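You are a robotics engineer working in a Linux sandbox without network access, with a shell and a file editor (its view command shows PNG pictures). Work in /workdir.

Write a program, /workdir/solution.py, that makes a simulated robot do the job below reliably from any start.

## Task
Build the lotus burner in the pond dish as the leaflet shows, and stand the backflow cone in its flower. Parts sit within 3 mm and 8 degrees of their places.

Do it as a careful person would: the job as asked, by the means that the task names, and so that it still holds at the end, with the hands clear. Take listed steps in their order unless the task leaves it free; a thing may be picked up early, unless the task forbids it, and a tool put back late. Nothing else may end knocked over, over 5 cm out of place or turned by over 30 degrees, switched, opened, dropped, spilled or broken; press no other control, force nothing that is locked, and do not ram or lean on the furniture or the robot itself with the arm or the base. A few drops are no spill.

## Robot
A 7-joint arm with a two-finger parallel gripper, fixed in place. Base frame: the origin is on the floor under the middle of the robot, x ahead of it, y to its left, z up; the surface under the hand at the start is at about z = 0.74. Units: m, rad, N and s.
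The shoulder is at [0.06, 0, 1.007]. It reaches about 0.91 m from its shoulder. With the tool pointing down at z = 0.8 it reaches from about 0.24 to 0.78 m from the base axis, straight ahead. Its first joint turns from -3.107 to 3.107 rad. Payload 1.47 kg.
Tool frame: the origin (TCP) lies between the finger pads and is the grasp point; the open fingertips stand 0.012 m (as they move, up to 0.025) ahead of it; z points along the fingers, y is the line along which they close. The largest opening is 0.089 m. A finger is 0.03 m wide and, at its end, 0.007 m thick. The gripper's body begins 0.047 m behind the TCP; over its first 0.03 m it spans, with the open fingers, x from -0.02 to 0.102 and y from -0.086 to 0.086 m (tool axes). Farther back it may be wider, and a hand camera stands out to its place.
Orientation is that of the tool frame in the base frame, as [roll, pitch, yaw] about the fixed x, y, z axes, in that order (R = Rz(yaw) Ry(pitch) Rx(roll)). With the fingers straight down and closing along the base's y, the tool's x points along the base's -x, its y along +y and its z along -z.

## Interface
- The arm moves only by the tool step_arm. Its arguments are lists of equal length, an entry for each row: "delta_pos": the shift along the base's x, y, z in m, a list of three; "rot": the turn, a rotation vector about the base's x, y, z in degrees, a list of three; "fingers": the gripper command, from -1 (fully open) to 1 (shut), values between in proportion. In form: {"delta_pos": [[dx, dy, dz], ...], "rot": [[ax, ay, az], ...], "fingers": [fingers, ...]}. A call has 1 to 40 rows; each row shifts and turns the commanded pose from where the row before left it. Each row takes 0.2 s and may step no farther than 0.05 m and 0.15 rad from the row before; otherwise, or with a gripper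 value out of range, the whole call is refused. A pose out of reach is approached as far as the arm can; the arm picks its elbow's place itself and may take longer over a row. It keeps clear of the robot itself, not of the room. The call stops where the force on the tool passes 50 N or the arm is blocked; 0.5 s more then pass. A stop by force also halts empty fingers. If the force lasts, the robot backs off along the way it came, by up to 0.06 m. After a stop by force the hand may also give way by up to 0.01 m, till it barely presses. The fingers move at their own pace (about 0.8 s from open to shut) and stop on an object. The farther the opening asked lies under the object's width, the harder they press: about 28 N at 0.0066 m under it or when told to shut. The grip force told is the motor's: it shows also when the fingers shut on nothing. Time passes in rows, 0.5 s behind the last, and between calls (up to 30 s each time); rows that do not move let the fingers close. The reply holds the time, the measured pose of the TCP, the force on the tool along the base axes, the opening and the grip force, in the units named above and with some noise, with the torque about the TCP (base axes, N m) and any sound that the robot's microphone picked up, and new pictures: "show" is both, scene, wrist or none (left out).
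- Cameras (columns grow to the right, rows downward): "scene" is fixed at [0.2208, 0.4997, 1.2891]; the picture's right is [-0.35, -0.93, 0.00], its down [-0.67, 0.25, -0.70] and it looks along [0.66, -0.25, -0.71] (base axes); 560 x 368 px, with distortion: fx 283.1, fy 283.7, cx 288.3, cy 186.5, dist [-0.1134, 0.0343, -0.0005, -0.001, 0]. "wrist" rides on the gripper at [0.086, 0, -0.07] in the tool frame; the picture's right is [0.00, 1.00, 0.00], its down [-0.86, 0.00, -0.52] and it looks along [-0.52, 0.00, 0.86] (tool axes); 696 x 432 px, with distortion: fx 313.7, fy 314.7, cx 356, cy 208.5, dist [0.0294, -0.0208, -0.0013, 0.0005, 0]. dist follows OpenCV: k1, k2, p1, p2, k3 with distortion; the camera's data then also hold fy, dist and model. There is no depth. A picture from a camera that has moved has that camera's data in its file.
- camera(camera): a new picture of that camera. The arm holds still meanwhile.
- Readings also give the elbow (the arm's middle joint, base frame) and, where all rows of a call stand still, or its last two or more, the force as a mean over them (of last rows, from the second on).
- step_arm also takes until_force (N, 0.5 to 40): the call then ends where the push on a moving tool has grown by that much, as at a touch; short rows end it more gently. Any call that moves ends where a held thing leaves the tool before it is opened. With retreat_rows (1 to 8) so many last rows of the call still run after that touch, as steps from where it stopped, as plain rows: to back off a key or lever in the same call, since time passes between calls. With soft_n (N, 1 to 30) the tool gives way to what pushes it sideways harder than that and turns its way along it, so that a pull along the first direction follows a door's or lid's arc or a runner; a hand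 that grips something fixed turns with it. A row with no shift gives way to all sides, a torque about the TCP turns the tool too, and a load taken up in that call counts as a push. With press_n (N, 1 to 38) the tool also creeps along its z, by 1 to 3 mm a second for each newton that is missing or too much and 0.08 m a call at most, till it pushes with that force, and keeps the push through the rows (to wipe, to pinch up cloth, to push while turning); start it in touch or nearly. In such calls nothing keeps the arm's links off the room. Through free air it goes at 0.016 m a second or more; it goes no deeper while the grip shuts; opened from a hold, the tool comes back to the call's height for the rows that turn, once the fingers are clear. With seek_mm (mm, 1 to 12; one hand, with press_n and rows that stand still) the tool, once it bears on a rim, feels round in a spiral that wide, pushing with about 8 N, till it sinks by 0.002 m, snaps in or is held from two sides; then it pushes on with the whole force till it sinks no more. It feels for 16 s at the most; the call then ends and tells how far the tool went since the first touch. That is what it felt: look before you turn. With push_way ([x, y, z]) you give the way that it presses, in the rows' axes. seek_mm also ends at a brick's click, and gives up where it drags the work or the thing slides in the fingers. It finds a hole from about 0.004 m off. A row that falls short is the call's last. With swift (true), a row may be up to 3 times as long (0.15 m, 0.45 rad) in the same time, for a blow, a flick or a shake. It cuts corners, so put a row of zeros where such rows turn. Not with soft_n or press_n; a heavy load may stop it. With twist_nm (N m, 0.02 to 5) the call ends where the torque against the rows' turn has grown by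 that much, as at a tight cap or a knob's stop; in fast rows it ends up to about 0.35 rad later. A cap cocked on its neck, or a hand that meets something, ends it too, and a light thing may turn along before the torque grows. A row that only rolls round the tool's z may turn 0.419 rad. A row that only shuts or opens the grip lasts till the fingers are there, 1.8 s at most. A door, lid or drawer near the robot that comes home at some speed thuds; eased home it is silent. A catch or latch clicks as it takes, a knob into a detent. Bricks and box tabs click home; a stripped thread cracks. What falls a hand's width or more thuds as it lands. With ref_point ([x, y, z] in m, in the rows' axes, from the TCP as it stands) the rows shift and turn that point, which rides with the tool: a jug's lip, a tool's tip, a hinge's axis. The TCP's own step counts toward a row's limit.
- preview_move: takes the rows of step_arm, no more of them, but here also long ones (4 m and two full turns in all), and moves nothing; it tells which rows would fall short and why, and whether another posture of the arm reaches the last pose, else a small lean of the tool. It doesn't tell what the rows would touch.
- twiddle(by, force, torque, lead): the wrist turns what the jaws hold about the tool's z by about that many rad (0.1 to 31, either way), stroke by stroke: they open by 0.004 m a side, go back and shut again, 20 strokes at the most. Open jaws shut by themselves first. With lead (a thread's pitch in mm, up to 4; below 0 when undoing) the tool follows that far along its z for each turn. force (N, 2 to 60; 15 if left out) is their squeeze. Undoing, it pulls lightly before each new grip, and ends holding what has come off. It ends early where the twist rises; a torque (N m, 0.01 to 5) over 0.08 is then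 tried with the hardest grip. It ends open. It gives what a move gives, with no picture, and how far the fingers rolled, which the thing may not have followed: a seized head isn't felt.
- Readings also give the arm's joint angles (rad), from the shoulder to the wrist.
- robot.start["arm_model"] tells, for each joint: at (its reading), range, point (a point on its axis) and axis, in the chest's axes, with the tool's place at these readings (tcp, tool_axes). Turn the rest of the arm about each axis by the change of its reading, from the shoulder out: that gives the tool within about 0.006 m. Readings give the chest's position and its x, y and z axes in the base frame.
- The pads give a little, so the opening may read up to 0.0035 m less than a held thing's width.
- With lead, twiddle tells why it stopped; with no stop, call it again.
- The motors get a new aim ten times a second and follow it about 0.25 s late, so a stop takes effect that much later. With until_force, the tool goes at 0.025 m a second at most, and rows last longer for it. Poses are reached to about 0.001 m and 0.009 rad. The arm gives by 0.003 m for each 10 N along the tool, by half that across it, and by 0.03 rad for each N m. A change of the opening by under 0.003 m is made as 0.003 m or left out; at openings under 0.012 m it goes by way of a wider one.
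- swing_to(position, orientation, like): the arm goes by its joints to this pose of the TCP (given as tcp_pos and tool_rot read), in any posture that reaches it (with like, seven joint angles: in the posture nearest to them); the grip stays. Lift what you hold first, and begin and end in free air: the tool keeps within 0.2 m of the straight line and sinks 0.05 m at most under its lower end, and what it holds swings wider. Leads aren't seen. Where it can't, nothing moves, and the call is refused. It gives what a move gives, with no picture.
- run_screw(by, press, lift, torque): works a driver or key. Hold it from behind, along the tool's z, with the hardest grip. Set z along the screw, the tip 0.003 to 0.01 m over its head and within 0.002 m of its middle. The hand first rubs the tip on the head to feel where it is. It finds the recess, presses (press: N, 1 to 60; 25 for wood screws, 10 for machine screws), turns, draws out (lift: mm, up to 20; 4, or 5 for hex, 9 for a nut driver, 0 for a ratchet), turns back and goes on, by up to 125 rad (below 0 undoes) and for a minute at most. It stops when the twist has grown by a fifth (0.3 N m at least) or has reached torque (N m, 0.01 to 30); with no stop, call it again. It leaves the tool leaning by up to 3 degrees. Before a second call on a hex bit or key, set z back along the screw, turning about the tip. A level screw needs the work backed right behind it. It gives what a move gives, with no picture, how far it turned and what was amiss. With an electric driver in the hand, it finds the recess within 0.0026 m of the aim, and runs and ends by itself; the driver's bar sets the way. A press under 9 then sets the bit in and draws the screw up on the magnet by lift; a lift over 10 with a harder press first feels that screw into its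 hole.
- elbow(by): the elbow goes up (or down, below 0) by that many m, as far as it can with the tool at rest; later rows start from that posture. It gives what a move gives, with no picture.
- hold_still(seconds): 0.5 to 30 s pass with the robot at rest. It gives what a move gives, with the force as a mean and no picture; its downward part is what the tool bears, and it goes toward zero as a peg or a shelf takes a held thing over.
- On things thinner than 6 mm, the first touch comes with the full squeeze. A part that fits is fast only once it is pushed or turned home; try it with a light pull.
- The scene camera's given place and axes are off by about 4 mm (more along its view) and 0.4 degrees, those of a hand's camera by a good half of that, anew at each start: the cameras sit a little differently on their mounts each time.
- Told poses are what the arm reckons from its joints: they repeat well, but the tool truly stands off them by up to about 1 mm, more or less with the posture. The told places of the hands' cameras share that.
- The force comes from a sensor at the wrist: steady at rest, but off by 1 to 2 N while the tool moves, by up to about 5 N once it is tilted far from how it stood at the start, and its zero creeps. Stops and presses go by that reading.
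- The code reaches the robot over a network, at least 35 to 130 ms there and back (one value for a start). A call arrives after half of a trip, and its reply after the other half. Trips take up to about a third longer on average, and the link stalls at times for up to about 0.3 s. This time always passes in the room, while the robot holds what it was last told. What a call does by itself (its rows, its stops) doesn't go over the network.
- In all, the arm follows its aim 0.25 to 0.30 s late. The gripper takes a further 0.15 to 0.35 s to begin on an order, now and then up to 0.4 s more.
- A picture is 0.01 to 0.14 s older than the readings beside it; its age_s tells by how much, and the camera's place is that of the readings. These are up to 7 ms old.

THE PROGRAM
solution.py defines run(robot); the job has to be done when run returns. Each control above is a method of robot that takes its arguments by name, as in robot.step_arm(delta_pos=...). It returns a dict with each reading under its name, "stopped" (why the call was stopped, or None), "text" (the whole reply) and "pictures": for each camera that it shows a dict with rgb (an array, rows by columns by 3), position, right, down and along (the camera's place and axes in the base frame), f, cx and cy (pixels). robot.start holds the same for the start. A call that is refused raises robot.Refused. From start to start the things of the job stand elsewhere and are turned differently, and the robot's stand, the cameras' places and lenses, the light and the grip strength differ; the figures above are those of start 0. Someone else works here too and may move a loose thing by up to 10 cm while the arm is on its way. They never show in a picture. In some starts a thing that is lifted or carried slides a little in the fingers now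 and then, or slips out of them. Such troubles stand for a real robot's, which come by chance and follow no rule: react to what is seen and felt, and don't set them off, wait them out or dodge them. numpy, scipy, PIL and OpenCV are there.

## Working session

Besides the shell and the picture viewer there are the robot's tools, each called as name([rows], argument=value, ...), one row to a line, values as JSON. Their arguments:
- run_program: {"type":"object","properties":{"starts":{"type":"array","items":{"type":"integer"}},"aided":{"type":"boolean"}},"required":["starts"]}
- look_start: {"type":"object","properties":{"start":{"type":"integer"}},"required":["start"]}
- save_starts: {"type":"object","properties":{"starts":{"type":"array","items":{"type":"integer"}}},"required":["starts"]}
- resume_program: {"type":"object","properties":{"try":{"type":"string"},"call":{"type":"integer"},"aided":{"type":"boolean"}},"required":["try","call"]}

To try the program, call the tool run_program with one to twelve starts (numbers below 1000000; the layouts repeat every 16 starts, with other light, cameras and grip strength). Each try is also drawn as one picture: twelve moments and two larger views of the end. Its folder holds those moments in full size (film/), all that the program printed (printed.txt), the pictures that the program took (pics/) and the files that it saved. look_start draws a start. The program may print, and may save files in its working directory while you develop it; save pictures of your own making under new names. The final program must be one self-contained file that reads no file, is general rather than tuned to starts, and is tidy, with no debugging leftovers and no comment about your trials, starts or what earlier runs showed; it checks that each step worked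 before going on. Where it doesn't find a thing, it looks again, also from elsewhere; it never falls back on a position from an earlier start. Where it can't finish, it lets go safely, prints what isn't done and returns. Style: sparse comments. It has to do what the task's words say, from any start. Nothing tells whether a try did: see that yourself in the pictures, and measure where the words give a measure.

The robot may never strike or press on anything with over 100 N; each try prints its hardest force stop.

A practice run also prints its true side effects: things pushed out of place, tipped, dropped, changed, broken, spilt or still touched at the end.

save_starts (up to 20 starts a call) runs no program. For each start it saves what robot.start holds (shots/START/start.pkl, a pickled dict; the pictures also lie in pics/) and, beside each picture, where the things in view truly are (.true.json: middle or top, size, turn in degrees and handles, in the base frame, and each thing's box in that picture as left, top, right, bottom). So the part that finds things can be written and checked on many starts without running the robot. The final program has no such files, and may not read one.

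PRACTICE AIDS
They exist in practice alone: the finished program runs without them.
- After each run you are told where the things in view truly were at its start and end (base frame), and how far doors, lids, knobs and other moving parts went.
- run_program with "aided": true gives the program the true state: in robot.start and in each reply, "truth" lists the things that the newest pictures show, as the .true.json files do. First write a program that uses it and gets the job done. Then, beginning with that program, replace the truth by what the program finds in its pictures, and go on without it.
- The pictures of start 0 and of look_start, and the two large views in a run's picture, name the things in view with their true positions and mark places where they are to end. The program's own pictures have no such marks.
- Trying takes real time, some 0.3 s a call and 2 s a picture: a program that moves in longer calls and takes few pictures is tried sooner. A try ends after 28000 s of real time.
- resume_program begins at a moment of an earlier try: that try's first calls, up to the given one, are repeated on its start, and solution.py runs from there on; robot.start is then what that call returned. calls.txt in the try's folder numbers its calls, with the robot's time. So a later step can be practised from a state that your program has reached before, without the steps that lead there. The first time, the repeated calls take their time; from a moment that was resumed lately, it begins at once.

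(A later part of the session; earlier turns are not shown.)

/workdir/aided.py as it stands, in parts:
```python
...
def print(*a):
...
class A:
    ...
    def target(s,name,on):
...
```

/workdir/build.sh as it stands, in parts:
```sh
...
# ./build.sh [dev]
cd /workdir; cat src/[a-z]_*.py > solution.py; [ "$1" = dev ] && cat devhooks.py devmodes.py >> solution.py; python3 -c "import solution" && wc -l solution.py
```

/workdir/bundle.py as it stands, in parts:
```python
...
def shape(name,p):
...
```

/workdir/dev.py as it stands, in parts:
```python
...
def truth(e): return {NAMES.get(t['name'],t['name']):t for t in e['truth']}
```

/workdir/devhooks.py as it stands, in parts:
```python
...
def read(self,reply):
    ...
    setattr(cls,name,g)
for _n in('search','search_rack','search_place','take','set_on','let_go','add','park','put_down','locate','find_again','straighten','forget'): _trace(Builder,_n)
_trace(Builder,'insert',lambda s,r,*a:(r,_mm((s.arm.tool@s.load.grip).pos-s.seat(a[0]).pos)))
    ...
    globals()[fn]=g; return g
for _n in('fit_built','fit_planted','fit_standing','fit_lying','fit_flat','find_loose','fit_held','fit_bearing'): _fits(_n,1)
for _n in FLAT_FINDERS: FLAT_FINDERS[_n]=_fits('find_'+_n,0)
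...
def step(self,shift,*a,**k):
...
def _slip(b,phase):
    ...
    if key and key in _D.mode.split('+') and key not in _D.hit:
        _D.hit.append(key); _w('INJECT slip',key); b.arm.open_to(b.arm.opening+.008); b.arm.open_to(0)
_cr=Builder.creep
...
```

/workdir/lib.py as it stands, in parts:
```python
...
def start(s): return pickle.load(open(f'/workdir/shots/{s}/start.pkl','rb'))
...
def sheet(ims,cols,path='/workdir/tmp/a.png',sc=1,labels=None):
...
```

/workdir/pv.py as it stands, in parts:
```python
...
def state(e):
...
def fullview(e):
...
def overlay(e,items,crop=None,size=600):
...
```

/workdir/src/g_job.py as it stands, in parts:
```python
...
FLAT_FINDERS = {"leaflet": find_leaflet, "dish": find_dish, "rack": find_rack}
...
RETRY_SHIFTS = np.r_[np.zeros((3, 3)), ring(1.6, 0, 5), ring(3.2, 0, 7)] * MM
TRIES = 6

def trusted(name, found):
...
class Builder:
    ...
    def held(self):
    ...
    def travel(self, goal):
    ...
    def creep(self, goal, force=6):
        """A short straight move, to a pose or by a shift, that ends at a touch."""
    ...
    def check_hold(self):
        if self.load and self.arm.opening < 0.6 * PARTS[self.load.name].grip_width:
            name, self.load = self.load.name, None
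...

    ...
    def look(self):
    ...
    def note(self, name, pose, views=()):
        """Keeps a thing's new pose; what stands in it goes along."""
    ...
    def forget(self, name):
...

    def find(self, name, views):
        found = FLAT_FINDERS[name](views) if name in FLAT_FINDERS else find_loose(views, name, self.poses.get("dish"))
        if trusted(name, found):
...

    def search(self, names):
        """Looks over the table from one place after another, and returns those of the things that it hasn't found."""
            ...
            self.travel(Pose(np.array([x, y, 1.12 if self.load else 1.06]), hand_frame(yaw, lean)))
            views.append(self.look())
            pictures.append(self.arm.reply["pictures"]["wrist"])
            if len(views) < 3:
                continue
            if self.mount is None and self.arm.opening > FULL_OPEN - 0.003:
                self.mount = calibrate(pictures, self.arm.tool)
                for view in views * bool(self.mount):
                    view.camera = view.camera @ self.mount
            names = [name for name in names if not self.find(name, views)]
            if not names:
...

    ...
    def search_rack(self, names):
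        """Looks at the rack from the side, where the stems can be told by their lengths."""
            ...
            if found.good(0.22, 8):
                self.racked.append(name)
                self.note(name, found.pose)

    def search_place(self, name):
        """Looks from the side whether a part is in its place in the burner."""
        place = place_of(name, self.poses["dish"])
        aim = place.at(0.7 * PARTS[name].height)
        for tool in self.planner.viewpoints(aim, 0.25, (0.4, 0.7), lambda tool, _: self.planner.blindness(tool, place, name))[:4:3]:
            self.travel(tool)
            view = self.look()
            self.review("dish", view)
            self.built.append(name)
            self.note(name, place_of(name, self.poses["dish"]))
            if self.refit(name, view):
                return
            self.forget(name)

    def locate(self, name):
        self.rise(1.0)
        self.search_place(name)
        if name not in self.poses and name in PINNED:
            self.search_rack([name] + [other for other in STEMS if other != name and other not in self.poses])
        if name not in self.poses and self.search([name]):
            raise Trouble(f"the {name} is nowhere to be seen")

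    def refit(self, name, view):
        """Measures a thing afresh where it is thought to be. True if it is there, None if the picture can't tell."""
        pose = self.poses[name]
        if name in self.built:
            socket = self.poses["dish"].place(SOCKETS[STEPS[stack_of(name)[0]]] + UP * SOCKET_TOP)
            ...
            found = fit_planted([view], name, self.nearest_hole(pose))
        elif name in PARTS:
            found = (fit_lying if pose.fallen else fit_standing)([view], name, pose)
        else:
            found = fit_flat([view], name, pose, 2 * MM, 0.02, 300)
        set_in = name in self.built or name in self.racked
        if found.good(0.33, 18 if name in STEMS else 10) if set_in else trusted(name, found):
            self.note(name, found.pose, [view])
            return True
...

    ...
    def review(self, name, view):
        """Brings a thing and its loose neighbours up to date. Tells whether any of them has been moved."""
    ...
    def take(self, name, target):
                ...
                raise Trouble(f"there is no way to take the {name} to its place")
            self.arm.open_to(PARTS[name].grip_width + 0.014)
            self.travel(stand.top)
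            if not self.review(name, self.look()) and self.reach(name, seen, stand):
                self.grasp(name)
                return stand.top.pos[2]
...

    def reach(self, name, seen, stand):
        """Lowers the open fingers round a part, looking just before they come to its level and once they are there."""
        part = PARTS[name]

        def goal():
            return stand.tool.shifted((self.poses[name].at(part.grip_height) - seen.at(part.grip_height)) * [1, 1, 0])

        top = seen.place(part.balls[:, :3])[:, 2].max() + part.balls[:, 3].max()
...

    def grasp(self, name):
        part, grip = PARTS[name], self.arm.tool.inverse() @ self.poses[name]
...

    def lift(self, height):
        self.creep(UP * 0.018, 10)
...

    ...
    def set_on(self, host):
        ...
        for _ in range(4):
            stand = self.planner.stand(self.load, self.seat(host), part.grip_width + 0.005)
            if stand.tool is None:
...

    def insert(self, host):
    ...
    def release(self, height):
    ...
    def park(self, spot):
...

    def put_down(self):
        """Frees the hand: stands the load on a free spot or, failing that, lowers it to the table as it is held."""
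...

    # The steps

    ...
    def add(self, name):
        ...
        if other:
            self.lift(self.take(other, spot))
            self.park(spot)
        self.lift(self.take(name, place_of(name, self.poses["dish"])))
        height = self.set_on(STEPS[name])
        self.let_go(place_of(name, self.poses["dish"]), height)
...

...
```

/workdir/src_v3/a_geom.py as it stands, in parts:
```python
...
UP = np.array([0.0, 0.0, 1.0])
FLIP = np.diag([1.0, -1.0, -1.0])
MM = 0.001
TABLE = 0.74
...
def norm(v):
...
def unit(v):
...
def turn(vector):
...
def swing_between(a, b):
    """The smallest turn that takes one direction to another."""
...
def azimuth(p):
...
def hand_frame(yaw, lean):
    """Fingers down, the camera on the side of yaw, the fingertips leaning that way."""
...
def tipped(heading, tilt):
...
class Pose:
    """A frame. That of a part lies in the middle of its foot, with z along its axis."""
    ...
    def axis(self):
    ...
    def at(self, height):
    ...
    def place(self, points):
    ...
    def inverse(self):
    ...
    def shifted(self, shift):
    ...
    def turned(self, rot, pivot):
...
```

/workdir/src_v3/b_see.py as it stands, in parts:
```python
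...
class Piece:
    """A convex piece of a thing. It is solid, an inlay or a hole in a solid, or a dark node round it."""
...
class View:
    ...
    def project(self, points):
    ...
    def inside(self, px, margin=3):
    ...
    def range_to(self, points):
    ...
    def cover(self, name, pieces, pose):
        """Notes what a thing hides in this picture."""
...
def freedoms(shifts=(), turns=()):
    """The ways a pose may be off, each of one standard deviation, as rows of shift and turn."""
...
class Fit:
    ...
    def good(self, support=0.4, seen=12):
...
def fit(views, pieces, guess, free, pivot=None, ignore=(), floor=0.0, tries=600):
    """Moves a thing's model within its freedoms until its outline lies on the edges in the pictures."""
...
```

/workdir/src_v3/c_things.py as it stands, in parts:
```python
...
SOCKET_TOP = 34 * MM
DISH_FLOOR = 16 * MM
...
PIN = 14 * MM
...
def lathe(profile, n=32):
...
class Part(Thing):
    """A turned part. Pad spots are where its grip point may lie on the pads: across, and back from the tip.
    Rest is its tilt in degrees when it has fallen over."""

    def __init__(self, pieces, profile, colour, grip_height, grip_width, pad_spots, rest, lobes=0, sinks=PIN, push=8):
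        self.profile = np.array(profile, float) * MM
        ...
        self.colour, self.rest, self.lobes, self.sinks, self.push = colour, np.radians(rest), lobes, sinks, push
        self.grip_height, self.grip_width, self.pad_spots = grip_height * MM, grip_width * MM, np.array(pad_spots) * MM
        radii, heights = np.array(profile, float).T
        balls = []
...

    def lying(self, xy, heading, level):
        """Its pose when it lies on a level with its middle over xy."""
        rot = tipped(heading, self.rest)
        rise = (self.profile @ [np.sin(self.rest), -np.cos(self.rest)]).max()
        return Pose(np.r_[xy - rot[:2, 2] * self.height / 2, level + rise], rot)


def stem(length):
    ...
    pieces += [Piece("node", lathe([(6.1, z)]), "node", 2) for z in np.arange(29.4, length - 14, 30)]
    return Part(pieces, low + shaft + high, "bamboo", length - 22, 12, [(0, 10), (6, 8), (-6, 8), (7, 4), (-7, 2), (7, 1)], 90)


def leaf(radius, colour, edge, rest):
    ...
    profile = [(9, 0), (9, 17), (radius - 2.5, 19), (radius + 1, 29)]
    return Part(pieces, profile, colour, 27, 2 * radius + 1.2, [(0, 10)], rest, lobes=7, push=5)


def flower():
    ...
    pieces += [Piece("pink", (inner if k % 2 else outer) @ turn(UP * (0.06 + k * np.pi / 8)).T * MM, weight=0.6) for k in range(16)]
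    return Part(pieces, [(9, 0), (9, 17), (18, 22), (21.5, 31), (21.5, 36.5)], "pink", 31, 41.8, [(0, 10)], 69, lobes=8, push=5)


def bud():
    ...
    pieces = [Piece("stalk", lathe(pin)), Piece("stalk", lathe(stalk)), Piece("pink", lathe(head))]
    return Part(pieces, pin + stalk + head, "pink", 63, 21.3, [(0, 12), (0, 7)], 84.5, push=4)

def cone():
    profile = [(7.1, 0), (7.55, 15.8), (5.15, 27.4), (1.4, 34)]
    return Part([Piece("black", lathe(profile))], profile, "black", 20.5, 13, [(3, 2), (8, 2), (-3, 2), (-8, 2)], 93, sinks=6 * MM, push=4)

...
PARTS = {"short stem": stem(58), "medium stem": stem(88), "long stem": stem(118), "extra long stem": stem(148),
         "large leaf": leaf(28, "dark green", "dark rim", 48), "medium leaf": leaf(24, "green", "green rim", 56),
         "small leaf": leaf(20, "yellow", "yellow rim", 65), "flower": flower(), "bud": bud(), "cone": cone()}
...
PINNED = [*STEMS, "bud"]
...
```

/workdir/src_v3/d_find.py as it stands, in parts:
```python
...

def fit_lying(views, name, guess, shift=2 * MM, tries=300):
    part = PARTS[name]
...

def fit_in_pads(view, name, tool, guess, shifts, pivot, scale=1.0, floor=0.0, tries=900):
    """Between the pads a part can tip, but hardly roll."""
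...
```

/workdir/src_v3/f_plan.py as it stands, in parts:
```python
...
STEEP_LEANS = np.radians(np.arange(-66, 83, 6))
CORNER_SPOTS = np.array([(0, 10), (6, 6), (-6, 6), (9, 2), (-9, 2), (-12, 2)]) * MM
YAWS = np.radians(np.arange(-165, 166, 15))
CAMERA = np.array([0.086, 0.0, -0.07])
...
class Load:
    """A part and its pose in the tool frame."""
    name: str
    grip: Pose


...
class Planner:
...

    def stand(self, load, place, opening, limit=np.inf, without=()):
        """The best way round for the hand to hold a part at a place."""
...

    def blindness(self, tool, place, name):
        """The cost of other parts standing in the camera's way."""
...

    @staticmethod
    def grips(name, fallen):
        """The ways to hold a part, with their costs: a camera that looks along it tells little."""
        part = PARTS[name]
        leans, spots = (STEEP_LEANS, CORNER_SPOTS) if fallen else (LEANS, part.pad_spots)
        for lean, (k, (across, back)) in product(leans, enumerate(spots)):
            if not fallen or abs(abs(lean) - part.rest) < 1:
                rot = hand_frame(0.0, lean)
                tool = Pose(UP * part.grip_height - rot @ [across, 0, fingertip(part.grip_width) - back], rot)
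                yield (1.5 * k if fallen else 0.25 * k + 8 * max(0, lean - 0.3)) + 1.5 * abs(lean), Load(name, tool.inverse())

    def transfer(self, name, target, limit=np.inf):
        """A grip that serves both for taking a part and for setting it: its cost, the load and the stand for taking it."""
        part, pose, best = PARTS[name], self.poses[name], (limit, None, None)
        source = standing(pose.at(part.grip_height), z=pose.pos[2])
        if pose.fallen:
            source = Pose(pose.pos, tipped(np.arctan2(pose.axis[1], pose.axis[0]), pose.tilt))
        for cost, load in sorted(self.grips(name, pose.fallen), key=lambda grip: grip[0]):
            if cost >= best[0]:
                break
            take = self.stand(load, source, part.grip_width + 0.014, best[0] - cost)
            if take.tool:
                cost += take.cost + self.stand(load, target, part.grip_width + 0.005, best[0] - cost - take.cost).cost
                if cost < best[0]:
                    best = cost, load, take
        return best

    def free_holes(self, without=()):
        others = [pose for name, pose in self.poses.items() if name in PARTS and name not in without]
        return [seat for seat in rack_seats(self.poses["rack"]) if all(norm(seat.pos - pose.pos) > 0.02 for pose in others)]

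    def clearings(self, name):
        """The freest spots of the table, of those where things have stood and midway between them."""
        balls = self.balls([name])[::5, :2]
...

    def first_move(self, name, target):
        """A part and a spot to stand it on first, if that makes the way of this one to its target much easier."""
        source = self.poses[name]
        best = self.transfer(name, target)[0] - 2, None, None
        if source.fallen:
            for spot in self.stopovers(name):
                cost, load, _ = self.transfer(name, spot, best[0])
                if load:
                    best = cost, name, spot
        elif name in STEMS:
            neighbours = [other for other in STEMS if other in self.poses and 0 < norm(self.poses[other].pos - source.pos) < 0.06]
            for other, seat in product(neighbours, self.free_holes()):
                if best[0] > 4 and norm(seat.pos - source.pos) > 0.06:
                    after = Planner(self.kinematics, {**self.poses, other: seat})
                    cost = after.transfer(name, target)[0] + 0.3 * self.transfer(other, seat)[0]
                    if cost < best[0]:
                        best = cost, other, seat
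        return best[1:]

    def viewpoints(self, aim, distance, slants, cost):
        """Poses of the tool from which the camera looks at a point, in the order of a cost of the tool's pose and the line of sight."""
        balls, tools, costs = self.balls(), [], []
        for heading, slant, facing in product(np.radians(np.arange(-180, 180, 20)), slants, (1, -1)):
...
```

```bash
cd /workdir && export OMP_NUM_THREADS=1 OPENBLAS_NUM_THREADS=1; cp -r src src_v4; python3 score.py 020; python3 - <<'E'
import glob,re
for d in sorted(glob.glob('runs/020_start*')):
    cur='';o=[]
    for l in open(d+'/trace.txt'):
        w=l.split()
        if len(w)<3: continue
        if w[2]=='add': cur=' '.join(w[3:])
        if w[2] in('locate','find_again','straighten','put_down','EXC','park'): o.append(cur+':'+' '.join(w[2:5])[:25])
        if w[2]=='->' and 'False' in w[3]: o.append(cur+':F')
        if w[2]=='swing' and 'False' in l: o.append(cur+':swingF')
    print(d[-3:],o)
E
```

```text
020_start124   0.5/0 0.7/0 0.6/0 0.7/0 0.8/0 0.9/0 0.8/0 0.4/0 0.5/0 0.4/0
020_start125   0.9/0 0.7/1 0.5/0 0.7/1 0.3/1 0.9/1 0.3/0 0.3/0 0.6/0 0.3/1
020_start126   0.8/1 0.9/1 0.8/1 1.2/1 0.5/0 0.7/1 0.6/0 0.6/0 0.9/0 0.6/0
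020_start127   0.3/0 0.6/0 0.9/0 1.1/0 0.8/0 0.9/0 0.0/0 0.0/1 1.1/0 1.0/1
020_start128   0.8/0 0.9/1 0.8/1 1.0/1 0.4/0 0.6/0 0.7/0 1.6/1 1.2/0 1.6/1
020_start129   0.4/0 0.7/0 0.4/0 1.3/1 0.2/0 1.1/0 0.1/0 0.1/1 0.8/0 1.5/1
020_start130   0.9/0 1.1/1 0.5/0 1.3/1 0.4/0 1.0/1 1.1/0 1.1/0 0.5/0 1.1/0
020_start131   0.3/0 0.6/1 0.4/1 0.9/1 0.4/0 0.6/0 0.0/0 1.0/1 0.6/0 1.0/1
020_start132   0.6/0 0.8/1 0.5/0 0.7/0 0.6/0 0.8/1 0.4/0 0.4/1 0.6/0 0.4/1
020_start133   0.8/0 0.9/1 0.2/0 0.6/0 0.2/0 0.9/0 0.5/0 0.5/0 0.8/0 0.5/0
020_start134   0.3/0 1.2/0 0.4/0 0.7/0 0.6/0 0.8/1 0.3/0 0.7/0 0.7/0 0.3/0
020_start135   0.6/0 0.8/1 0.8/0 1.5/0 0.8/0 1.4/0 0.9/0 0.9/0 0.9/0 1.7/0
124 ['medium stem:park [614.9 351.9']
125 ['medium stem:park [532.8 467.1']
126 ['medium stem:park [558.2 426.5', 'bud:locate bud']
127 []
128 []
129 ['medium stem:park [574.6 453.2', 'bud:F', 'bud:locate bud']
130 []
131 ['medium stem:park [618.0 423.9', 'medium stem:F']
132 ['medium stem:park [694.4 380.9']
133 []
134 ['medium stem:park [605.9 328.5']
135 []
```

```bash
cd /workdir && for s in 126 129; do echo == $s; grep -n "find_loose bud" runs/020_start$s/trace.txt | cut -c1-120; done; sed -n '/add bud/,/add cone/p' runs/020_start129/trace.txt | grep -v "swing\|PIC" | cut -c1-150 | head -50
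```

```text
== 126
17:  13   19.6   find_loose bud sup 0.80 seen 37 err[0.2 0.5 0.1] tilt 0.0/0
== 129
17:  12   17.2   find_loose bud sup 0.81 seen 77 err[0.3 0.8 0.1] tilt 0.0/0
 240  412.2  add bud
 240  412.2   take bud [534.9 157.2 760.0]
 244  418.8    fit_flat rack sup 0.61 seen 94 err[-0.3 0.6 -1.0] tilt 0.0/0
 244  418.8    fit_standing bud sup 0.67 seen 101 err[0.5 1.4 0.1] tilt 0.0/0
 246  421.5    fit_standing bud sup 0.66 seen 116 err[0.3 1.0 0.4] tilt 0.0/0
 248  424.9    fit_standing bud sup 0.58 seen 149 err[0.2 0.8 0.7] tilt 0.0/0
 248  424.9    grasp bud
 248  424.9     forget bud
 249  426.2     -> (0.0209, 'lean -32')
 251  429.4   set_on 4
 254  433.2    fit_held bud sup 0.57 seen 149 err[0.9 0.9 0.2] tilt 2.3/3
 254  433.2    fit_flat dish sup 0.71 seen 50 err[0.6 0.1 -1.1] tilt 0.0/0
 255  434.3    insert 4
 257  442.9     fit_held bud sup 0.50 seen 149 err[0.8 1.0 0.6] tilt 0.4/0
 257  442.9     fit_flat dish sup 0.65 seen 207 err[1.2 1.4 -1.0] tilt 0.0/0
 259  445.9     text ['stopped in row 6: the force on the tool changed by'] [532.8 150.6 850.4] open 0.0209 F [0.7, -0.3, 0.0]
 259  445.9     gone_home [536.6 159.4 760.0]
 260  446.7      fit_bearing bud sup 0.48 seen 143 err[1.2 1.2 0.3] tilt 3.8/0
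 260  446.7      -> False
 262  448.8     fit_held bud sup 0.48 seen 151 err[0.6 1.6 -0.0] tilt 3.1/0
 262  448.8     fit_flat dish sup 0.64 seen 207 err[1.0 0.6 -1.0] tilt 0.0/0
 264  453.0     text ['stopped in row 13: the force on the tool changed b'] [532.0 148.5 838.1] open 0.0209 F [1.2, -0.3, 0.0]
 264  453.0     gone_home [536.6 159.2 760.0]
 265  453.8      fit_held bud sup 0.45 seen 131 err[0.7 1.4 -0.4] tilt 0.6/1
 265  453.8      -> True
 265  453.8     -> (True, '[-0.5 -0.0 1.1]')
 265  453.8   let_go [536.6 159.2 760.0] 
 269  461.4   fit_built bud sup 0.00 seen 0 err[0.7 1.0 -0.5] tilt 0.0/0
 269  461.4   forget bud
 269  461.4  add bud
 269  461.4   locate bud
 270  462.2    search_place bud
 273  466.5     fit_flat dish sup 0.63 seen 116 err[0.7 -1.0 -1.0] tilt 0.0/0
 273  466.5     fit_built bud sup 0.73 seen 36 err[0.7 -0.7 -0.3] tilt 0.0/0
 273  466.5  add cone
```

```bash
cd /workdir && sed -n '/^  71 /,/^ 110 /p' runs/019_start121/trace.txt | grep -v "swing" | cut -c1-150 | head -44; cat e_lie.py
```

```text
  71  114.0     PIC 20
  71  114.0     find_loose large leaf sup 0.57 seen 109 err[0.5 0.9 -3.2] tilt 64.3/64 BAD
  71  114.0   take large leaf [595.6 -11.6 804.0]
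  74  122.8    PIC 21
  74  122.8    fit_flat dish sup 0.74 seen 250 err[-0.1 -0.5 0.0] tilt 0.0/0
  74  122.8    fit_lying large leaf sup 0.38 seen 80 err[-0.4 -0.0 -2.9] tilt 62.2/64 BAD
  74  122.8    find_again large leaf 
  74  122.8     find_loose large leaf sup 0.21 seen 78 err[4.8 -1.3 -4.7] tilt 48.4/64 BAD
  74  122.8     search ['large leaf']
  77  129.1      PIC 22
  79  132.9      PIC 23
  81  136.8      PIC 24
  81  136.8      find_loose large leaf sup 0.57 seen 113 err[0.6 0.9 -3.1] tilt 64.7/64 BAD
  85  144.1    PIC 25
  85  144.1    fit_flat dish sup 0.73 seen 249 err[-0.1 -0.3 0.0] tilt 0.0/0
  85  144.1    fit_lying large leaf sup 0.35 seen 81 err[-0.4 0.3 -2.9] tilt 62.5/64 BAD
  85  144.1    find_again large leaf 
  85  144.1     find_loose large leaf sup 0.20 seen 80 err[-5.3 -0.7 -4.4] tilt 50.4/64 BAD
  85  144.1     search ['large leaf']
  88  150.6      PIC 26
  90  153.2      PIC 27
  92  155.6      PIC 28
  92  155.6      find_loose large leaf sup 0.58 seen 114 err[0.7 0.7 -3.1] tilt 64.2/64 BAD
  96  161.8    PIC 29
  96  161.8    fit_flat dish sup 0.73 seen 250 err[0.1 -0.6 0.0] tilt 0.0/0
  96  161.8    fit_lying large leaf sup 0.30 seen 81 err[-0.1 -0.1 -2.8] tilt 62.5/64 BAD
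  96  161.8    find_again large leaf 
  96  161.8     find_loose large leaf sup 0.18 seen 80 err[-17.7 1.5 -4.6] tilt 49.2/64 BAD
  96  161.8     search ['large leaf']
  99  168.5      PIC 30
 101  172.2      PIC 31
 103  174.5      PIC 32
 103  174.5      find_loose large leaf sup 0.57 seen 105 err[0.6 0.7 -3.5] tilt 64.0/64 BAD
 107  180.6    PIC 33
 107  180.6    fit_flat dish sup 0.74 seen 249 err[0.2 -0.6 0.0] tilt 0.0/0
 107  180.6    fit_lying large leaf sup 0.29 seen 81 err[-0.4 0.1 -3.2] tilt 62.9/64 BAD
 107  180.6    find_again large leaf 
 107  180.6     find_loose large leaf sup 0.18 seen 88 err[-10.5 15.4 -1.7] tilt 46.6/64 BAD
 107  180.6     search ['large leaf']
 110  188.7      PIC 34
from pv import *
from multiprocessing import Pool
def one(s):
    L=log(f'017_start{s}'); m=state(L[6])[2]; T={}; out=[]; ims=[]
    for e in L: T.update(truth(e))
    k0=[i for i,e in enumerate(L) if norm(e['pos']-[.52,.38,1.06])<.003][-1]; P0=state(L[k0])[0]
    def cv(e):
        v=view(e,m)
        for n in('dish','rack','leaflet'):
            if n in P0: v.cover(n,THINGS[n].pieces,P0[n])
        return v
    far=[cv(e) for e in L[k0:k0+8]]
    for n in [n for n in PARTS if any(k in n for k in sys.argv[1].split(','))]:
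        t=T[n]; c=np.array(t['centre'])
        if c[2]<.7: continue
        vis=lambda v:v.inside(v.project(c),15) and sample(v.free_range(),v.project(c)[None])[0,0]>v.range_to(c)
        near=sorted([i for i in range(k0+8,len(L))],key=lambda i:norm(np.array(L[i]['pic']['position'])-c))[:1]
        for lab,V,e in [('far',far[:3] if any(map(vis,far[:3])) else far,None)]+[('near',[cv(L[i])],L[i]) for i in near if vis(cv(L[i]))]:
            # hide the other lost things, as only one is lost at a time
            for v in V:
                for o in PARTS:
                    v.covers.pop(o,None)
                    if o!=n and (o,s) in KN: v.cover(o,PARTS[o].pieces,KN[o,s])
            t0=time.time(); a=find_standing(V,n); b=find_lying(V,n,TABLE); d=lambda f:f"{f.support:.2f}/{f.seen:.0f} e{norm(f.pose.at(PARTS[n].height/2)-c)*1000:.0f}" if f else 'None'
            w=best_of([f for f in(a,b) if f]); bad=w is None or norm(w.pose.at(PARTS[n].height/2)-c)>.005 or (w is b)!=(t['tilt']>20)
            out.append(f"{s} {n:15s} t{t['tilt']:2d} {lab:4s} st {d(a):14s} ly {d(b):14s} {time.time()-t0:.0f}s"+' !!!'*int(bad))
            if not bad: R[n,s]=w.pose
            if e and w:
                q=V[0].project(c); ims.append(overlay(dict(e,poses={}),[(n,w.pose,(255,0,0))],(*q,max(35,PARTS[n].height*.65*314/V[0].range_to(c))),200))
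    return out,ims,{k:(p.pos,p.rot) for k,p in R.items()}
import os
R={}; KN={k:Pose(*p) for k,p in pickle.load(open('tmp/kn.pkl','rb')).items()} if os.path.exists('tmp/kn.pkl') else {}
if __name__=='__main__':
    with Pool(2) as p: res=p.map(one,(108,109,110,111))
    out=sum([r[0] for r in res],[]); print('\n'.join(l for l in out if '!!!' in l or 'all' in sys.argv)); print(len(out),'cases')
    sheet(sum([r[1] for r in res],[]),7,'tmp/a.png'); K={k:(p.pos,p.rot) for k,p in KN.items()}
    for r in res: K.update(r[2])
    pickle.dump(K,open('tmp/kn.pkl','wb'))
```

```bash
cd /workdir && python3 - <<'E'
def sub(p,pairs):
    s=open(p).read()
    for a,b in pairs:
        assert s.count(a)==1,(p,a,s.count(a))
        s=s.replace(a,b)
    open(p,'w').write(s)
def between(p,a,b,new):
    s=open(p).read(); i=s.index(a); j=s.index(b,i); open(p,'w').write(s[:i]+new+s[j:])

sub('src/c_things.py',[
('''    """A turned part. Pad spots are where its grip point may lie on the pads: across, and back from the tip.
    Rest is its tilt in degrees when it has fallen over."""

    def __init__(self, pieces, profile, colour, grip_height, grip_width, pad_spots, rest, lobes=0, sinks=PIN, push=8):''',
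'''    """A turned part. Holds are the heights and widths at which it can be gripped; the first is the one for building.
    Pad spots are where the grip point may lie on the pads: across, and back from the tip.
    Rest is its tilt in degrees when it has fallen over."""

    def __init__(self, pieces, profile, colour, holds, pad_spots, rest, lobes=0, sinks=PIN, push=8):'''),
('''        self.grip_height, self.grip_width, self.pad_spots = grip_height * MM, grip_width * MM, np.array(pad_spots) * MM
''','''        self.holds, self.pad_spots = np.array(holds) * MM, np.array(pad_spots) * MM
        self.grip_height = self.holds[0, 0]
'''),
('''    def lying(self, xy, heading, level):
        """Its pose when it lies on a level with its middle over xy."""
        rot = tipped(heading, self.rest)
        rise = (self.profile @ [np.sin(self.rest), -np.cos(self.rest)]).max()
''','''    def lying(self, xy, heading, tilt, level=TABLE):
        """Its pose when it lies on a level with its middle over xy."""
        rot = tipped(heading, tilt)
        rise = (self.profile @ [np.sin(tilt), -np.cos(tilt)]).max()
'''),
('''    return Part(pieces, low + shaft + high, "bamboo", length - 22, 12, [(0, 10), (6, 8), (-6, 8), (7, 4), (-7, 2), (7, 1)], 90)''',
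'''    holds = [(length - 22, 12), (length / 2, 12), (22, 12)]
    return Part(pieces, low + shaft + high, "bamboo", holds, [(0, 10), (6, 8), (-6, 8), (7, 4), (-7, 2), (7, 1)], 90)'''),
('colour, 27, 2 * radius + 1.2, [(0, 10)]','colour, [(27, 2 * radius + 1.2), (7, 17.4)], [(0, 10)]'),
('''    return Part(pieces, [(9, 0), (9, 17), (18, 22), (21.5, 31), (21.5, 36.5)], "pink", 31, 41.8, [(0, 10)], 69, lobes=8, push=5)''',
'''    profile = [(9, 0), (9, 17), (18, 22), (21.5, 31), (21.5, 36.5)]
    return Part(pieces, profile, "pink", [(31, 41.8), (7, 17.6)], [(0, 10)], 69, lobes=8, push=5)'''),
('"pink", 63, 21.3, [(0, 12)','"pink", [(63, 21.3), (30, 10.6), (18, 10.6)], [(0, 12)'),
('''    return Part([Piece("black", lathe(profile))], profile, "black", 20.5, 13, [(3, 2), (8, 2), (-3, 2), (-8, 2)], 93, sinks=6 * MM, push=4)''',
'''    holds, spots = [(20.5, 13), (12, 15)], [(3, 2), (8, 2), (-3, 2), (-8, 2)]
    return Part([Piece("black", lathe(profile))], profile, "black", holds, spots, 93, sinks=6 * MM, push=4)'''),
])

between('src/d_find.py','def fit_lying(','def fit_in_pads(','''def fit_fallen(views, name, guess, shift=2 * MM, tries=300, play=1):
    part = PARTS[name]
    turns = [UP * 2.5 * shift / part.height, np.cross(UP, guess.rot[:, 1]) * 0.02 * play * bool(part.lobes), guess.rot[:, 1] * 0.02 * play]
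    turns += [guess.axis * 2.0 / max(part.lobes, 1)] * bool(part.lobes)
    free = freedoms([*LEVEL * shift, UP * 0.5 * MM * play], turns)
    return fit(views, part.pieces, guess, free, guess.at(part.height / 2), [name, "dish"], tries=tries)


def find_fallen(views, name, tilt, level=TABLE, region=True):
    """Matches a fallen part's shape, as seen from above, in all headings. Off the table it may lie askew."""
    part, raised = PARTS[name], level > TABLE
    solids = [(part.colour if "leaf" in name else piece.colour, piece.points) for piece in part.pieces if piece.role == "solid"]
    z = part.lying(np.zeros(2), 0, tilt, level).at(part.height / 2)[2]
    maps = {colour: plan_view(views, colour, z, [name] + ["dish"] * raised) * region for colour in dict(solids)}
    matches = []
    for heading in np.radians(np.arange(0, 180, 4) if name in STEMS else np.arange(0, 360, 15 if np.sin(tilt) > 0.1 else 130)):
        pose, shapes = part.lying(np.zeros(2), heading, tilt, level), {colour: np.zeros((91, 91), np.float32) for colour in maps}
        for colour, points in solids:
            cv2.fillConvexPoly(shapes[colour], cv2.convexHull(np.round(pose.place(points)[:, :2] / CELL + 45).astype(np.int32)), 1)
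        halos = {colour: cv2.dilate(shape, np.ones((9, 9))) - shape for colour, shape in shapes.items()}
        score = sum(cv2.filter2D(maps[colour], -1, shape - halos[colour] * shape.sum() / halos[colour].sum()) for colour, shape in shapes.items())
        xy = GRID.reshape(-1, 2)[score.argmax()]
        if name in STEMS and np.cos(heading - azimuth(xy)) > 0:
            heading += np.pi  # Its ends are alike, and the nearer one is easier to hold.
        matches.append((score.max() / sum(shapes.values()).sum(), part.lying(xy, heading, tilt, level)))
    matches = sorted(matches, key=lambda match: -match[0])[:24 if "leaf" in name else 8]
    found = best_of(fit_fallen(views, name, pose, 4 * MM, 150, 8 if raised else 1) for score, pose in matches if score > 0.05)
    return best_of([found, fit_fallen(views, name, found.pose, 2 * MM, 600, 8)]) if found and raised else found


def find_loose(views, name, heaps=()):
    """A part that stands or lies on the table, or else has landed on the things at these poses."""
    part, best = PARTS[name], find_standing(views, name)
    tilts = [part.rest] + [np.pi] * bool(part.lobes)
    region = np.any([norm(GRID - pose.pos[:2]) < 0.14 for pose in heaps], 0)
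    ways = [(tilt, TABLE, True) for tilt in tilts]
    ways += [(tilt, TABLE + DISH_FLOOR, region) for tilt in tilts + [0.0] * (name not in PINNED) if heaps]
    ways += [(part.rest, TABLE + SOCKET_TOP, region)] * (bool(heaps) and name in PINNED)
    bar = merit(best) + 0.08
    for way in ways:
        found = find_fallen(views, name, *way) if bar < 0.8 else None
        if merit(found) > bar:
            best, bar = found, merit(found) + 0.03
    return best


''')

sub('src/f_plan.py',[
('''CORNER_SPOTS = np.array([(0, 10), (6, 6), (-6, 6), (9, 2), (-9, 2), (-12, 2)]) * MM
''','''ANY_LEANS = np.radians(np.arange(-180, 180, 10))
CORNER_SPOTS = np.array([(0, 10), (6, 6), (-6, 6), (9, 2), (-9, 2), (-12, 2), (0, 3)]) * MM
'''),
('''    """A part and its pose in the tool frame."""
    name: str
    grip: Pose
''','''    """A part, its pose in the tool frame, and the height and the width at which it is gripped."""
    name: str
    grip: Pose
    height: float
    width: float
'''),
])
between('src/f_plan.py','    def stand(self','    def blindness(','''    def stand(self, load, place, taking=False, limit=np.inf):
        """The best way round for the hand to take a part from a place, or to set it there."""
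        balls, low = self.balls([load.name]), self.balls([load.name, "leaflet"])
        ceiling = (low[:, 2] + low[:, 3])[norm(low[:, :2] - place.pos[:2]) < 0.1].max(initial=TABLE)
        lift, opening = max(0.065, ceiling + 0.02 - place.pos[2]), load.width + (0.014 if taking else 0.005)
        first = place @ load.grip.inverse()
        if taking and np.sin(place.tilt) > 0.1:
            tools, costs = [first, first.turned(turn(place.axis * np.pi), place.pos)], 0
        else:
            turns = turn(np.outer(azimuth(place.pos) - np.arctan2(first.rot[0, 1], -first.rot[1, 1]) + YAWS, UP))
            tools = [first.turned(rot, place.at(PARTS[load.name].height / 2)) for rot in turns]
            costs = 0.3 * np.abs(YAWS) + 6 * np.maximum(0, (turns @ place.axis)[:, :2] @ unit(place.pos[:2]) + 0.7) * place.fallen
        if max(tool.axis[2] * -1 for tool in tools) < 0 or max(lowest_point(tool, opening) for tool in tools[:2]) < TABLE:
            return Stand(np.inf)
        costs = costs + self.kinematics.strain(tools, [tool.shifted(UP * (lift + 0.01)) for tool in tools])
        best = Stand(limit)
        for k in np.argsort(costs):
            if costs[k] >= best.cost:
                break
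            line = [tools[k].shifted(UP * z) for z in np.arange(0, lift + 0.01, 0.01)]
            cost = costs[k] + crowding(clearance(line[:1], opening, balls))
            if cost < best.cost:
                cost += crowding(clearance(line[2:], opening + 0.006, balls)) + self.blindness(line[2], place, load.name)
                if cost < best.cost:
                    best = Stand(cost, tools[k], lift)
        return best if best.tool else Stand(np.inf)

''')
sub('src/f_plan.py',[("        if max(tool.axis[2] * -1 for tool in tools) < 0 or max(lowest_point(tool, opening) for tool in tools[:2]) < TABLE:","        if max(lowest_point(tool, opening) for tool in tools[:2]) < TABLE:")])
between('src/f_plan.py','    @staticmethod\n    def grips(','    def free_holes(','''    @staticmethod
    def grips(name, source, target):
        """The ways to hold a part, with their costs. For building, a camera that looks along the part tells little."""
        part = PARTS[name]
        holds, leans = (part.holds, ANY_LEANS) if target.fallen else (part.holds[:1], STEEP_LEANS if source.fallen else LEANS)
        spots = CORNER_SPOTS if source.fallen else part.pad_spots
        for (height, width), lean, (k, (across, back)) in product(holds, leans, enumerate(spots)):
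            rot, slant = hand_frame(0.0, lean), abs(abs(lean) - source.tilt)
            tool = Pose(UP * height - rot @ [across, 0, fingertip(width) - back], rot)
            load = Load(name, tool.inverse(), height, width)
            if slant < 1 and not target.fallen:
                yield (1.5 * k if source.fallen else 0.25 * k + 8 * max(0, lean - 0.3)) + 1.5 * abs(lean), load
            elif slant < 0.8 and clearance([tool.shifted(UP)], width + 0.005, part.balls + [0, 0, 1, 0]) > 0:
                yield 0.3 * k + 3 * slant, load

    def transfer(self, name, target, limit=np.inf):
        """A grip that serves both for taking a part and for setting it: its cost, the load and the stand for taking it."""
        pose, best = self.poses[name], (limit, None, None)
        if np.sin(pose.tilt) > 0.3:
            source = Pose(pose.pos, tipped(np.arctan2(pose.axis[1], pose.axis[0]), pose.tilt))
        else:
            source = Pose(np.r_[pose.at(PARTS[name].grip_height)[:2], pose.pos[2]], FLIP if pose.fallen else np.eye(3))
        for cost, load in sorted(self.grips(name, source, target), key=lambda grip: grip[0]):
            if cost >= best[0]:
                break
            take = self.stand(load, source, True, best[0] - cost)
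            if take.tool:
                cost += take.cost + self.stand(load, target, False, best[0] - cost - take.cost).cost
                if cost < best[0]:
                    best = cost, load, take
        return best

''')
between('src/f_plan.py','    def first_move(','    def viewpoints(','''    def first_move(self, name, target):
        """A part and a spot to stand or lay it on first, if that makes the way of this one to its target much easier."""
        source = self.poses[name]
        best = self.transfer(name, target)[0] - 2, None, None
        if name in STEMS and not source.fallen:
            neighbours = [other for other in STEMS if other in self.poses and 0 < norm(self.poses[other].pos - source.pos) < 0.06]
            for other, seat in product(neighbours, self.free_holes()):
                if best[0] > 4 and norm(seat.pos - source.pos) > 0.06:
                    after = Planner(self.kinematics, {**self.poses, other: seat})
                    cost = after.transfer(name, target)[0] + 0.3 * self.transfer(other, seat)[0]
                    if cost < best[0]:
                        best = cost, other, seat
        if source.fallen or best[0] == np.inf:
            for spot in self.stopovers(name):
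                cost, load, _ = self.transfer(name, spot, best[0])
                if load:
                    best = cost, name, spot
        if best[0] == np.inf:
            return name, PARTS[name].lying(self.clearings(name)[0].pos[:2], 0, max(PARTS[name].rest, source.tilt - 1.35))
        return best[1:]

''')

p='src/g_job.py'
sub(p,[
('0.6 * PARTS[self.load.name].grip_width','0.6 * self.load.width'),
('''    def find(self, name, views):
        found = FLAT_FINDERS[name](views) if name in FLAT_FINDERS else find_loose(views, name, self.poses.get("dish"))''',
'''    def find(self, name, views, heaps=()):
        found = FLAT_FINDERS[name](views) if name in FLAT_FINDERS else find_loose(views, name, heaps)'''),
('    def search(self, names):','    def search(self, names, close_views=(), heaps=()):'),
('if not self.find(name, views)]','if not self.find(name, [*close_views, *views], heaps)]'),
('''                self.racked.append(name)
                self.note(name, found.pose)
''','''                self.racked.append(name)
                self.note(name, found.pose, views)
        return views
'''),
('''        place = place_of(name, self.poses["dish"])
        aim =''','''        place, views = place_of(name, self.poses["dish"]), []
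        aim ='''),
('''            view = self.look()
            self.review("dish", view)
            self.built.append(name)
            self.note(name, place_of(name, self.poses["dish"]))
            if self.refit(name, view):
                return
            self.forget(name)
''','''            views.append(self.look())
            self.review("dish", views[-1])
            self.built.append(name)
            self.note(name, place_of(name, self.poses["dish"]))
            if self.refit(name, views[-1]):
                break
            self.forget(name)
        return views
'''),
('''        self.search_place(name)
''','''        views = self.search_place(name)
'''),
('            self.search_rack([name] +','            views += self.search_rack([name] +'),
('''        if name not in self.poses and self.search([name]):
            raise Trouble(f"the {name} is nowhere to be seen")

    def refit''','''        if name not in self.poses and self.search([name], views, [self.poses["dish"], self.poses["rack"]]):
            raise Trouble(f"the {name} is nowhere to be seen")

    def refit'''),
('''        elif name in PARTS:
            found = (fit_lying if pose.fallen else fit_standing)([view], name, pose)
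        else:
            found = fit_flat([view], name, pose, 2 * MM, 0.02, 300)
        set_in = name in self.built or name in self.racked
        if found.good(0.33, 18 if name in STEMS else 10) if set_in else trusted(name, found):
''','''        elif name in PARTS:
            found = (fit_fallen if astray else fit_standing)([view], name, pose)
        else:
            found = fit_flat([view], name, pose, 2 * MM, 0.02, 300)
        if found.good(0.33, 18 if name in STEMS else 10) if set_in else trusted(name, found) or astray and found.good(0.27):
'''),
('''        pose = self.poses[name]
        if name in self.built:''','''        pose, set_in = self.poses[name], name in self.built or name in self.racked
        astray = pose.fallen or pose.pos[2] > TABLE + 5 * MM
        if name in self.built:'''),
('self.arm.open_to(PARTS[name].grip_width + 0.014)','self.arm.open_to(load.width + 0.014)'),
('self.reach(name, seen, stand):\n                self.grasp(name)','self.reach(load, seen, stand):\n                self.grasp(load)'),
('''    def reach(self, name, seen, stand):''','''    def reach(self, load, seen, stand):'''),
('''        part = PARTS[name]

        def goal():
            return stand.tool.shifted((self.poses[name].at(part.grip_height) - seen.at(part.grip_height)) * [1, 1, 0])
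''','''        name, part = load.name, PARTS[load.name]

        def goal():
            return stand.tool.shifted((self.poses[name].at(load.height) - seen.at(load.height)) * [1, 1, 0])
'''),
('stand = self.planner.stand(self.load, self.seat(host), part.grip_width + 0.005)','stand = self.planner.stand(self.load, self.seat(host))'),
('''            self.lift(self.take(other, spot))
''','''            self.lift(self.take(other, spot))
            if spot.fallen:
                return self.lay_down(self.planner.stand(self.load, spot).top)
'''),
('TRIES = 6','TRIES = 8'),
])
between(p,'    def grasp(self','    def lift(','''    def grasp(self, load):
        grip = self.arm.tool.inverse() @ self.poses[load.name]
        self.forget(load.name)
        self.arm.open_to(0)
        if abs(self.arm.opening - load.width) > 4.5 * MM:
            self.arm.open_to(max(self.arm.opening, load.width) + 0.008)
            self.creep(UP * 0.06)
            raise Trouble(f"the fingers have not closed on the {load.name}")
        point = grip.at(load.height)
        load.grip = grip.turned(swing_between(grip.axis, unit(grip.axis * [1, 0, 1])), point).shifted(point * [0, -1, 0])
        self.load = load

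''')
between(p,'    def put_down(self','    # The steps','''    def lay_down(self, tool):
        """Lowers the load to the table from this pose, or from where it is if there is no way there."""
        load = self.load
        with suppress(Trouble):
            self.travel(tool)
        self.arm.step(UP * (TABLE - 0.004 - lowest_point(self.arm.tool, self.arm.opening, load)), until_force=3)
        self.release(1.0)

    def put_down(self):
        """Frees the hand: stands the load on a free spot or, failing that, leaves it on the table as it is held."""
        load = self.load
        with suppress(Trouble):
            self.rise(1.03)
            self.park(min(self.planner.stopovers(load.name), key=lambda spot: self.planner.stand(load, spot).cost))
        if self.load:
            spot = self.planner.clearings(load.name)[0].at(0.25)
            self.lay_down(Pose(spot, hand_frame(azimuth(spot), 0.0)))

''')
s=open('devhooks.py').read().replace("'fit_lying'","'fit_fallen'").replace("'park','put_down'","'park','lay_down','put_down'")
open('devhooks.py','w').write(s)
E
./build.sh; grep -n "grip_width" src/*.py; cat dev.py | head -30
```

```text
1526 solution.py
import sys,glob,pickle,numpy as np,cv2,importlib.util
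from lib import sheet,log
import lib
def load(files=('a_geom','b_see','c_things','d_find','e_arm','f_plan','g_job')):
    import types,os
    m=types.ModuleType('sol'); sys.modules['sol']=m
    for f in files:
        p=f'/workdir/src/{f}.py'
        if os.path.exists(p): exec(compile(open(p).read(),p,'exec'),m.__dict__)
    return m
RUNS=['009_start0']+sorted(p.split('/')[-2] for p in glob.glob('/workdir/runs/01[01]_*/log.pkl'))
NAMES={'large lotus leaf':'large leaf','medium lotus leaf':'medium leaf','small lotus leaf':'small leaf','lotus flower':'flower','lotus bud':'bud','backflow cone':'cone','pond dish':'dish','stem rack':'rack'}
def truth(e): return {NAMES.get(t['name'],t['name']):t for t in e['truth']}
```

```bash
cd /workdir && python3 - <<'E'
p='src/d_find.py'; s=open(p).read()
a=s.index('    turns = [UP * 2.5 * shift'); b=s.index('    free = freedoms([*LEVEL * shift, UP * 0.5 * MM * play]')
s=s[:a]+'''    turns = [UP * 2.5 * shift / part.height, *LEVEL * 0.02 * play] + [guess.axis * 2.0 / max(part.lobes, 1)] * bool(part.lobes)
'''+s[b:]
open(p,'w').write(s)
E
cat > e_heap.py <<'E'
"""e_heap.py run:name ... : finder + planner on the first locate after a slip"""
from pv import *
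from multiprocessing import Pool
def one(arg):
    run,n=arg; L=log(run); T=open(f'runs/{run}/trace.txt').read().split('\n'); out=[]
    k=next(i for i,l in enumerate(T) if 'INJECT slip '+n.replace(' ','_') in l); k=next(i for i in range(k,len(T)) if 'locate' in T[i]); I=[]; far=[]
    for l in T[k:]:
        w=l.split()
        if w[2]=='PIC': I.append(int(w[3]))
        if w[2]=='search': far=[len(I)]
        if w[2] in('take','EXC'): break
    t=[truth(L[i])[n] for i in I if n in truth(L[i])][-1]; P=state(L[I[0]])[0]; P.pop(n,None)
    V=[fullview(dict(L[i],poses={k:(v.pos,v.rot) for k,v in P.items()})) for i in I]
    for v,i in zip(V,I): v.cover('hand',finger_pieces(L[i]['opening']),Pose(L[i]['pos'],L[i]['rot']))
    for m in range(far[0]+3,len(V)+1):
        t0=time.process_time(); f=find_loose(V[:m],n,[P['dish'],P['rack']])
        if trusted(n,f): break
    if not f: return f'{run} {n} None',None
    e=(f.pose.at(PARTS[n].height/2)-t['centre'])*1000; s=f"{run} {n:12s} views {m} sup {f.support:.2f}/{f.seen:.0f} err {np.round(e,1)} tilt {np.degrees(f.pose.tilt):.0f}/{t['tilt']} {time.process_time()-t0:.0f}s"
    t0=time.process_time(); P[n]=f.pose; pl=Planner(Kinematics(lib.start(100)),P); pl.ground=[Pose(*v).pos[:2] for v in L[5]['poses'].values()]; tg=place_of(n,P['dish'])
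    o,spot=pl.first_move(n,tg); c,l,st=pl.transfer(n,spot or tg)
    s+=f" | {'lay' if o and spot.fallen else 'park' if o else 'dir'} {c:.1f}"+(f" hold {l.height*1000:.0f} tooltilt {180-np.degrees(st.tool.tilt):.0f}" if l else '')+f' {time.process_time()-t0:.0f}s'
    c=np.array(t['centre']); i=min([i for i,v in zip(I,V) if v.inside(v.project(c),20)],key=lambda i:norm(np.array(L[i]['pic']['position'])-c)); v=V[I.index(i)]
    return s,overlay(dict(L[i],poses={}),[(n,f.pose,(255,0,0))],(*v.project(c),.07*314/v.range_to(c)),300)
if __name__=='__main__':
    A=[]
    for b in sys.argv[1:]:
        for d in sorted(glob.glob(f'runs/{b}*')):
            for l in open(d+'/trace.txt'):
                if 'INJECT slip' in l: A.append((d[5:],l.split()[-1].split('@')[0].replace('_',' ')))
    def safe(a):
        try: return one(a)
        except (StopIteration,IndexError) as e: return f'{a} skip',None
    with Pool(2) as p: R=p.map(safe,A,1)
    print('\n'.join(r[0] for r in R)); sheet([r[1] for r in R if r[1] is not None],5,'tmp/a.png')
E
export OMP_NUM_THREADS=1 OPENBLAS_NUM_THREADS=1; timeout 570 python3 e_heap.py 019
```

```text
019_start113 short stem   views 7 sup 0.63/339 err [ 1.  -0.7  1.6] tilt 93/87 5s | dir 5.6 hold 36 tooltilt 45 1s
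019_start114 large leaf   views 5 sup 0.84/89 err [0.2 1.3 0.4] tilt 0/0 1s | dir 0.2 hold 27 tooltilt 8 0s
019_start114 medium stem  views 7 sup 0.49/254 err [-0.2 -0.1  0.9] tilt 67/112 6s | park 11.0 hold 66 tooltilt 11 5s
019_start115 medium leaf  views 5 sup 0.80/168 err [1.4 0.7 0.4] tilt 0/0 0s | dir 0.0 hold 27 tooltilt 0 0s
019_start115 long stem    views 7 sup 0.59/504 err [-0.9  0.5  0.3] tilt 90/90 5s | park 14.9 hold 96 tooltilt 12 1s
019_start118 small leaf   views 5 sup 0.68/156 err [-1.3  2.9  1.4] tilt 2/5 3s | dir 2.1 hold 27 tooltilt 16 0s
019_start119 bud          views 7 sup 0.65/283 err [-0.1 -1.3  0.9] tilt 84/84 6s | park 5.0 hold 63 tooltilt 6 2s
019_start119 cone         views 5 sup 0.77/65 err [-0.6  0.1  0.2] tilt 0/0 0s | dir 5.0 hold 20 tooltilt 0 2s
019_start120 extra long stem views 7 sup 0.34/474 err [ -2.7   1.8 -21.7] tilt 0/0 6s | lay inf 22s
019_start120 bud          views 7 sup 0.66/281 err [ 0.1 -1.1  1.6] tilt 85/84 5s | lay inf 3s
019_start121 large leaf   views 5 sup 0.57/220 err [ 0.2 -0.4  0.1] tilt 64/64 3s | dir 5.2 hold 27 tooltilt 4 2s
('019_start122', 'short stem') skip
019_start122 cone         views 5 sup 0.58/83 err [0.1 0.4 1.4] tilt 93/94 2s | park 23.0 hold 20 tooltilt 57 1s
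019_start123 flower       views 5 sup 0.57/151 err [ 1.8 -0.1  0.3] tilt 179/180 8s | lay 22.1 hold 31 tooltilt 40 0s
```

```bash
cd /workdir && cat > tmp/d.py <<'E'
import sys; sys.path.insert(0,'/workdir')
from pv import *
L=log('019_start120'); P=state(L[-1])[0]; n='bud'
e=[e for e in L if 'bud' in e['poses']][-1]; P=state(e)[0]; print(list(P))
p=PARTS[n].lying(np.array([.734,.256]),0,PARTS[n].rest)
for i in range(77,len(L)):
    V=[fullview(L[j]) for j in range(i,i+3)]; f=find_fallen(V,n,PARTS[n].rest)
    if f and f.good(.5): break
P[n]=f.pose; print(f.pose.pos,f.pose.axis,'az',azimuth(f.pose.pos))
kin=Kinematics(lib.start(100)); pl=Planner(kin,P); pl.ground=[Pose(*v).pos[:2] for v in L[5]['poses'].values()]
tg=PARTS[n].lying(pl.clearings(n)[0].pos[:2],0,PARTS[n].rest); src=Pose(f.pose.pos,tipped(np.arctan2(f.pose.axis[1],f.pose.axis[0]),f.pose.tilt))
R=[]
for c,l in pl.grips(n,src,tg):
    first=src@l.grip.inverse()
    for roll in(0,.17,-.17,.3,-.3):
        t=first.turned(turn(src.axis*roll),src.pos)
        for t in(t,t.turned(turn(src.axis*np.pi),src.pos)):
            if t.axis[2]>0 or lowest_point(t,l.width+.014)<TABLE: continue
            s=kin.strain([t],[t.shifted(UP*.17)])[0]; s0=kin.strain([t],[t.shifted(UP*.05)])[0]
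            g={k:round(1000*clearance([t.shifted(UP*z) for z in(0,.02,.05,.1)],l.width+.014,pl.balls([o for o in P if o!=k]))) for k in P if k!=n}; k=min(g,key=g.get)
            R.append((roll,round(l.height*1000),round(180-np.degrees(t.tilt)),round(s,1),round(s0,1),k,g[k]))
print(len(R)); 
for r in sorted([r for r in R if r[4]<np.inf],key=lambda r:-r[-1])[:14]: print(r)
print([r for r in sorted(R,key=lambda r:-r[-1])][:6])
E
python3 tmp/d.py
```

```text
['leaflet', 'dish', 'rack', 'bud', 'cone', 'short stem', 'large leaf', 'medium stem', 'medium leaf', 'long stem', 'small leaf', 'extra long stem', 'flower']
[0.71611832 0.29077637 0.74710301] [ 0.44609014 -0.89095479  0.08487136] az 0.41716521765684494
536
(0, 30, 5, np.float64(inf), np.float64(1.1), 'leaflet', 6)
(0, 30, 5, np.float64(inf), np.float64(1.1), 'leaflet', 6)
(0, 30, 25, np.float64(inf), np.float64(1.1), 'leaflet', 6)
(0, 18, 5, np.float64(inf), np.float64(1.1), 'leaflet', 6)
(0, 18, 5, np.float64(inf), np.float64(1.1), 'leaflet', 6)
(0, 18, 5, np.float64(inf), np.float64(1.2), 'leaflet', 6)
(0, 18, 15, np.float64(inf), np.float64(1.0), 'leaflet', 6)
(0, 30, 25, np.float64(inf), np.float64(1.1), 'leaflet', 5)
(0, 30, 5, np.float64(inf), np.float64(1.1), 'leaflet', 5)
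(0, 30, 5, np.float64(inf), np.float64(1.1), 'leaflet', 5)
(0, 30, 5, np.float64(inf), np.float64(1.1), 'leaflet', 5)
(0, 30, 25, np.float64(inf), np.float64(1.1), 'leaflet', 5)
(0, 18, 15, np.float64(inf), np.float64(1.0), 'leaflet', 5)
(0, 18, 15, np.float64(inf), np.float64(1.0), 'leaflet', 5)
[(0, 30, 5, np.float64(inf), np.float64(1.1), 'leaflet', 6), (0, 30, 5, np.float64(inf), np.float64(1.1), 'leaflet', 6), (0, 30, 25, np.float64(inf), np.float64(1.1), 'leaflet', 6), (0, 30, 35, np.float64(inf), np.float64(inf), 'leaflet', 6), (0, 18, 5, np.float64(inf), np.float64(1.1), 'leaflet', 6), (0, 18, 5, np.float64(inf), np.float64(inf), 'leaflet', 6)]
```

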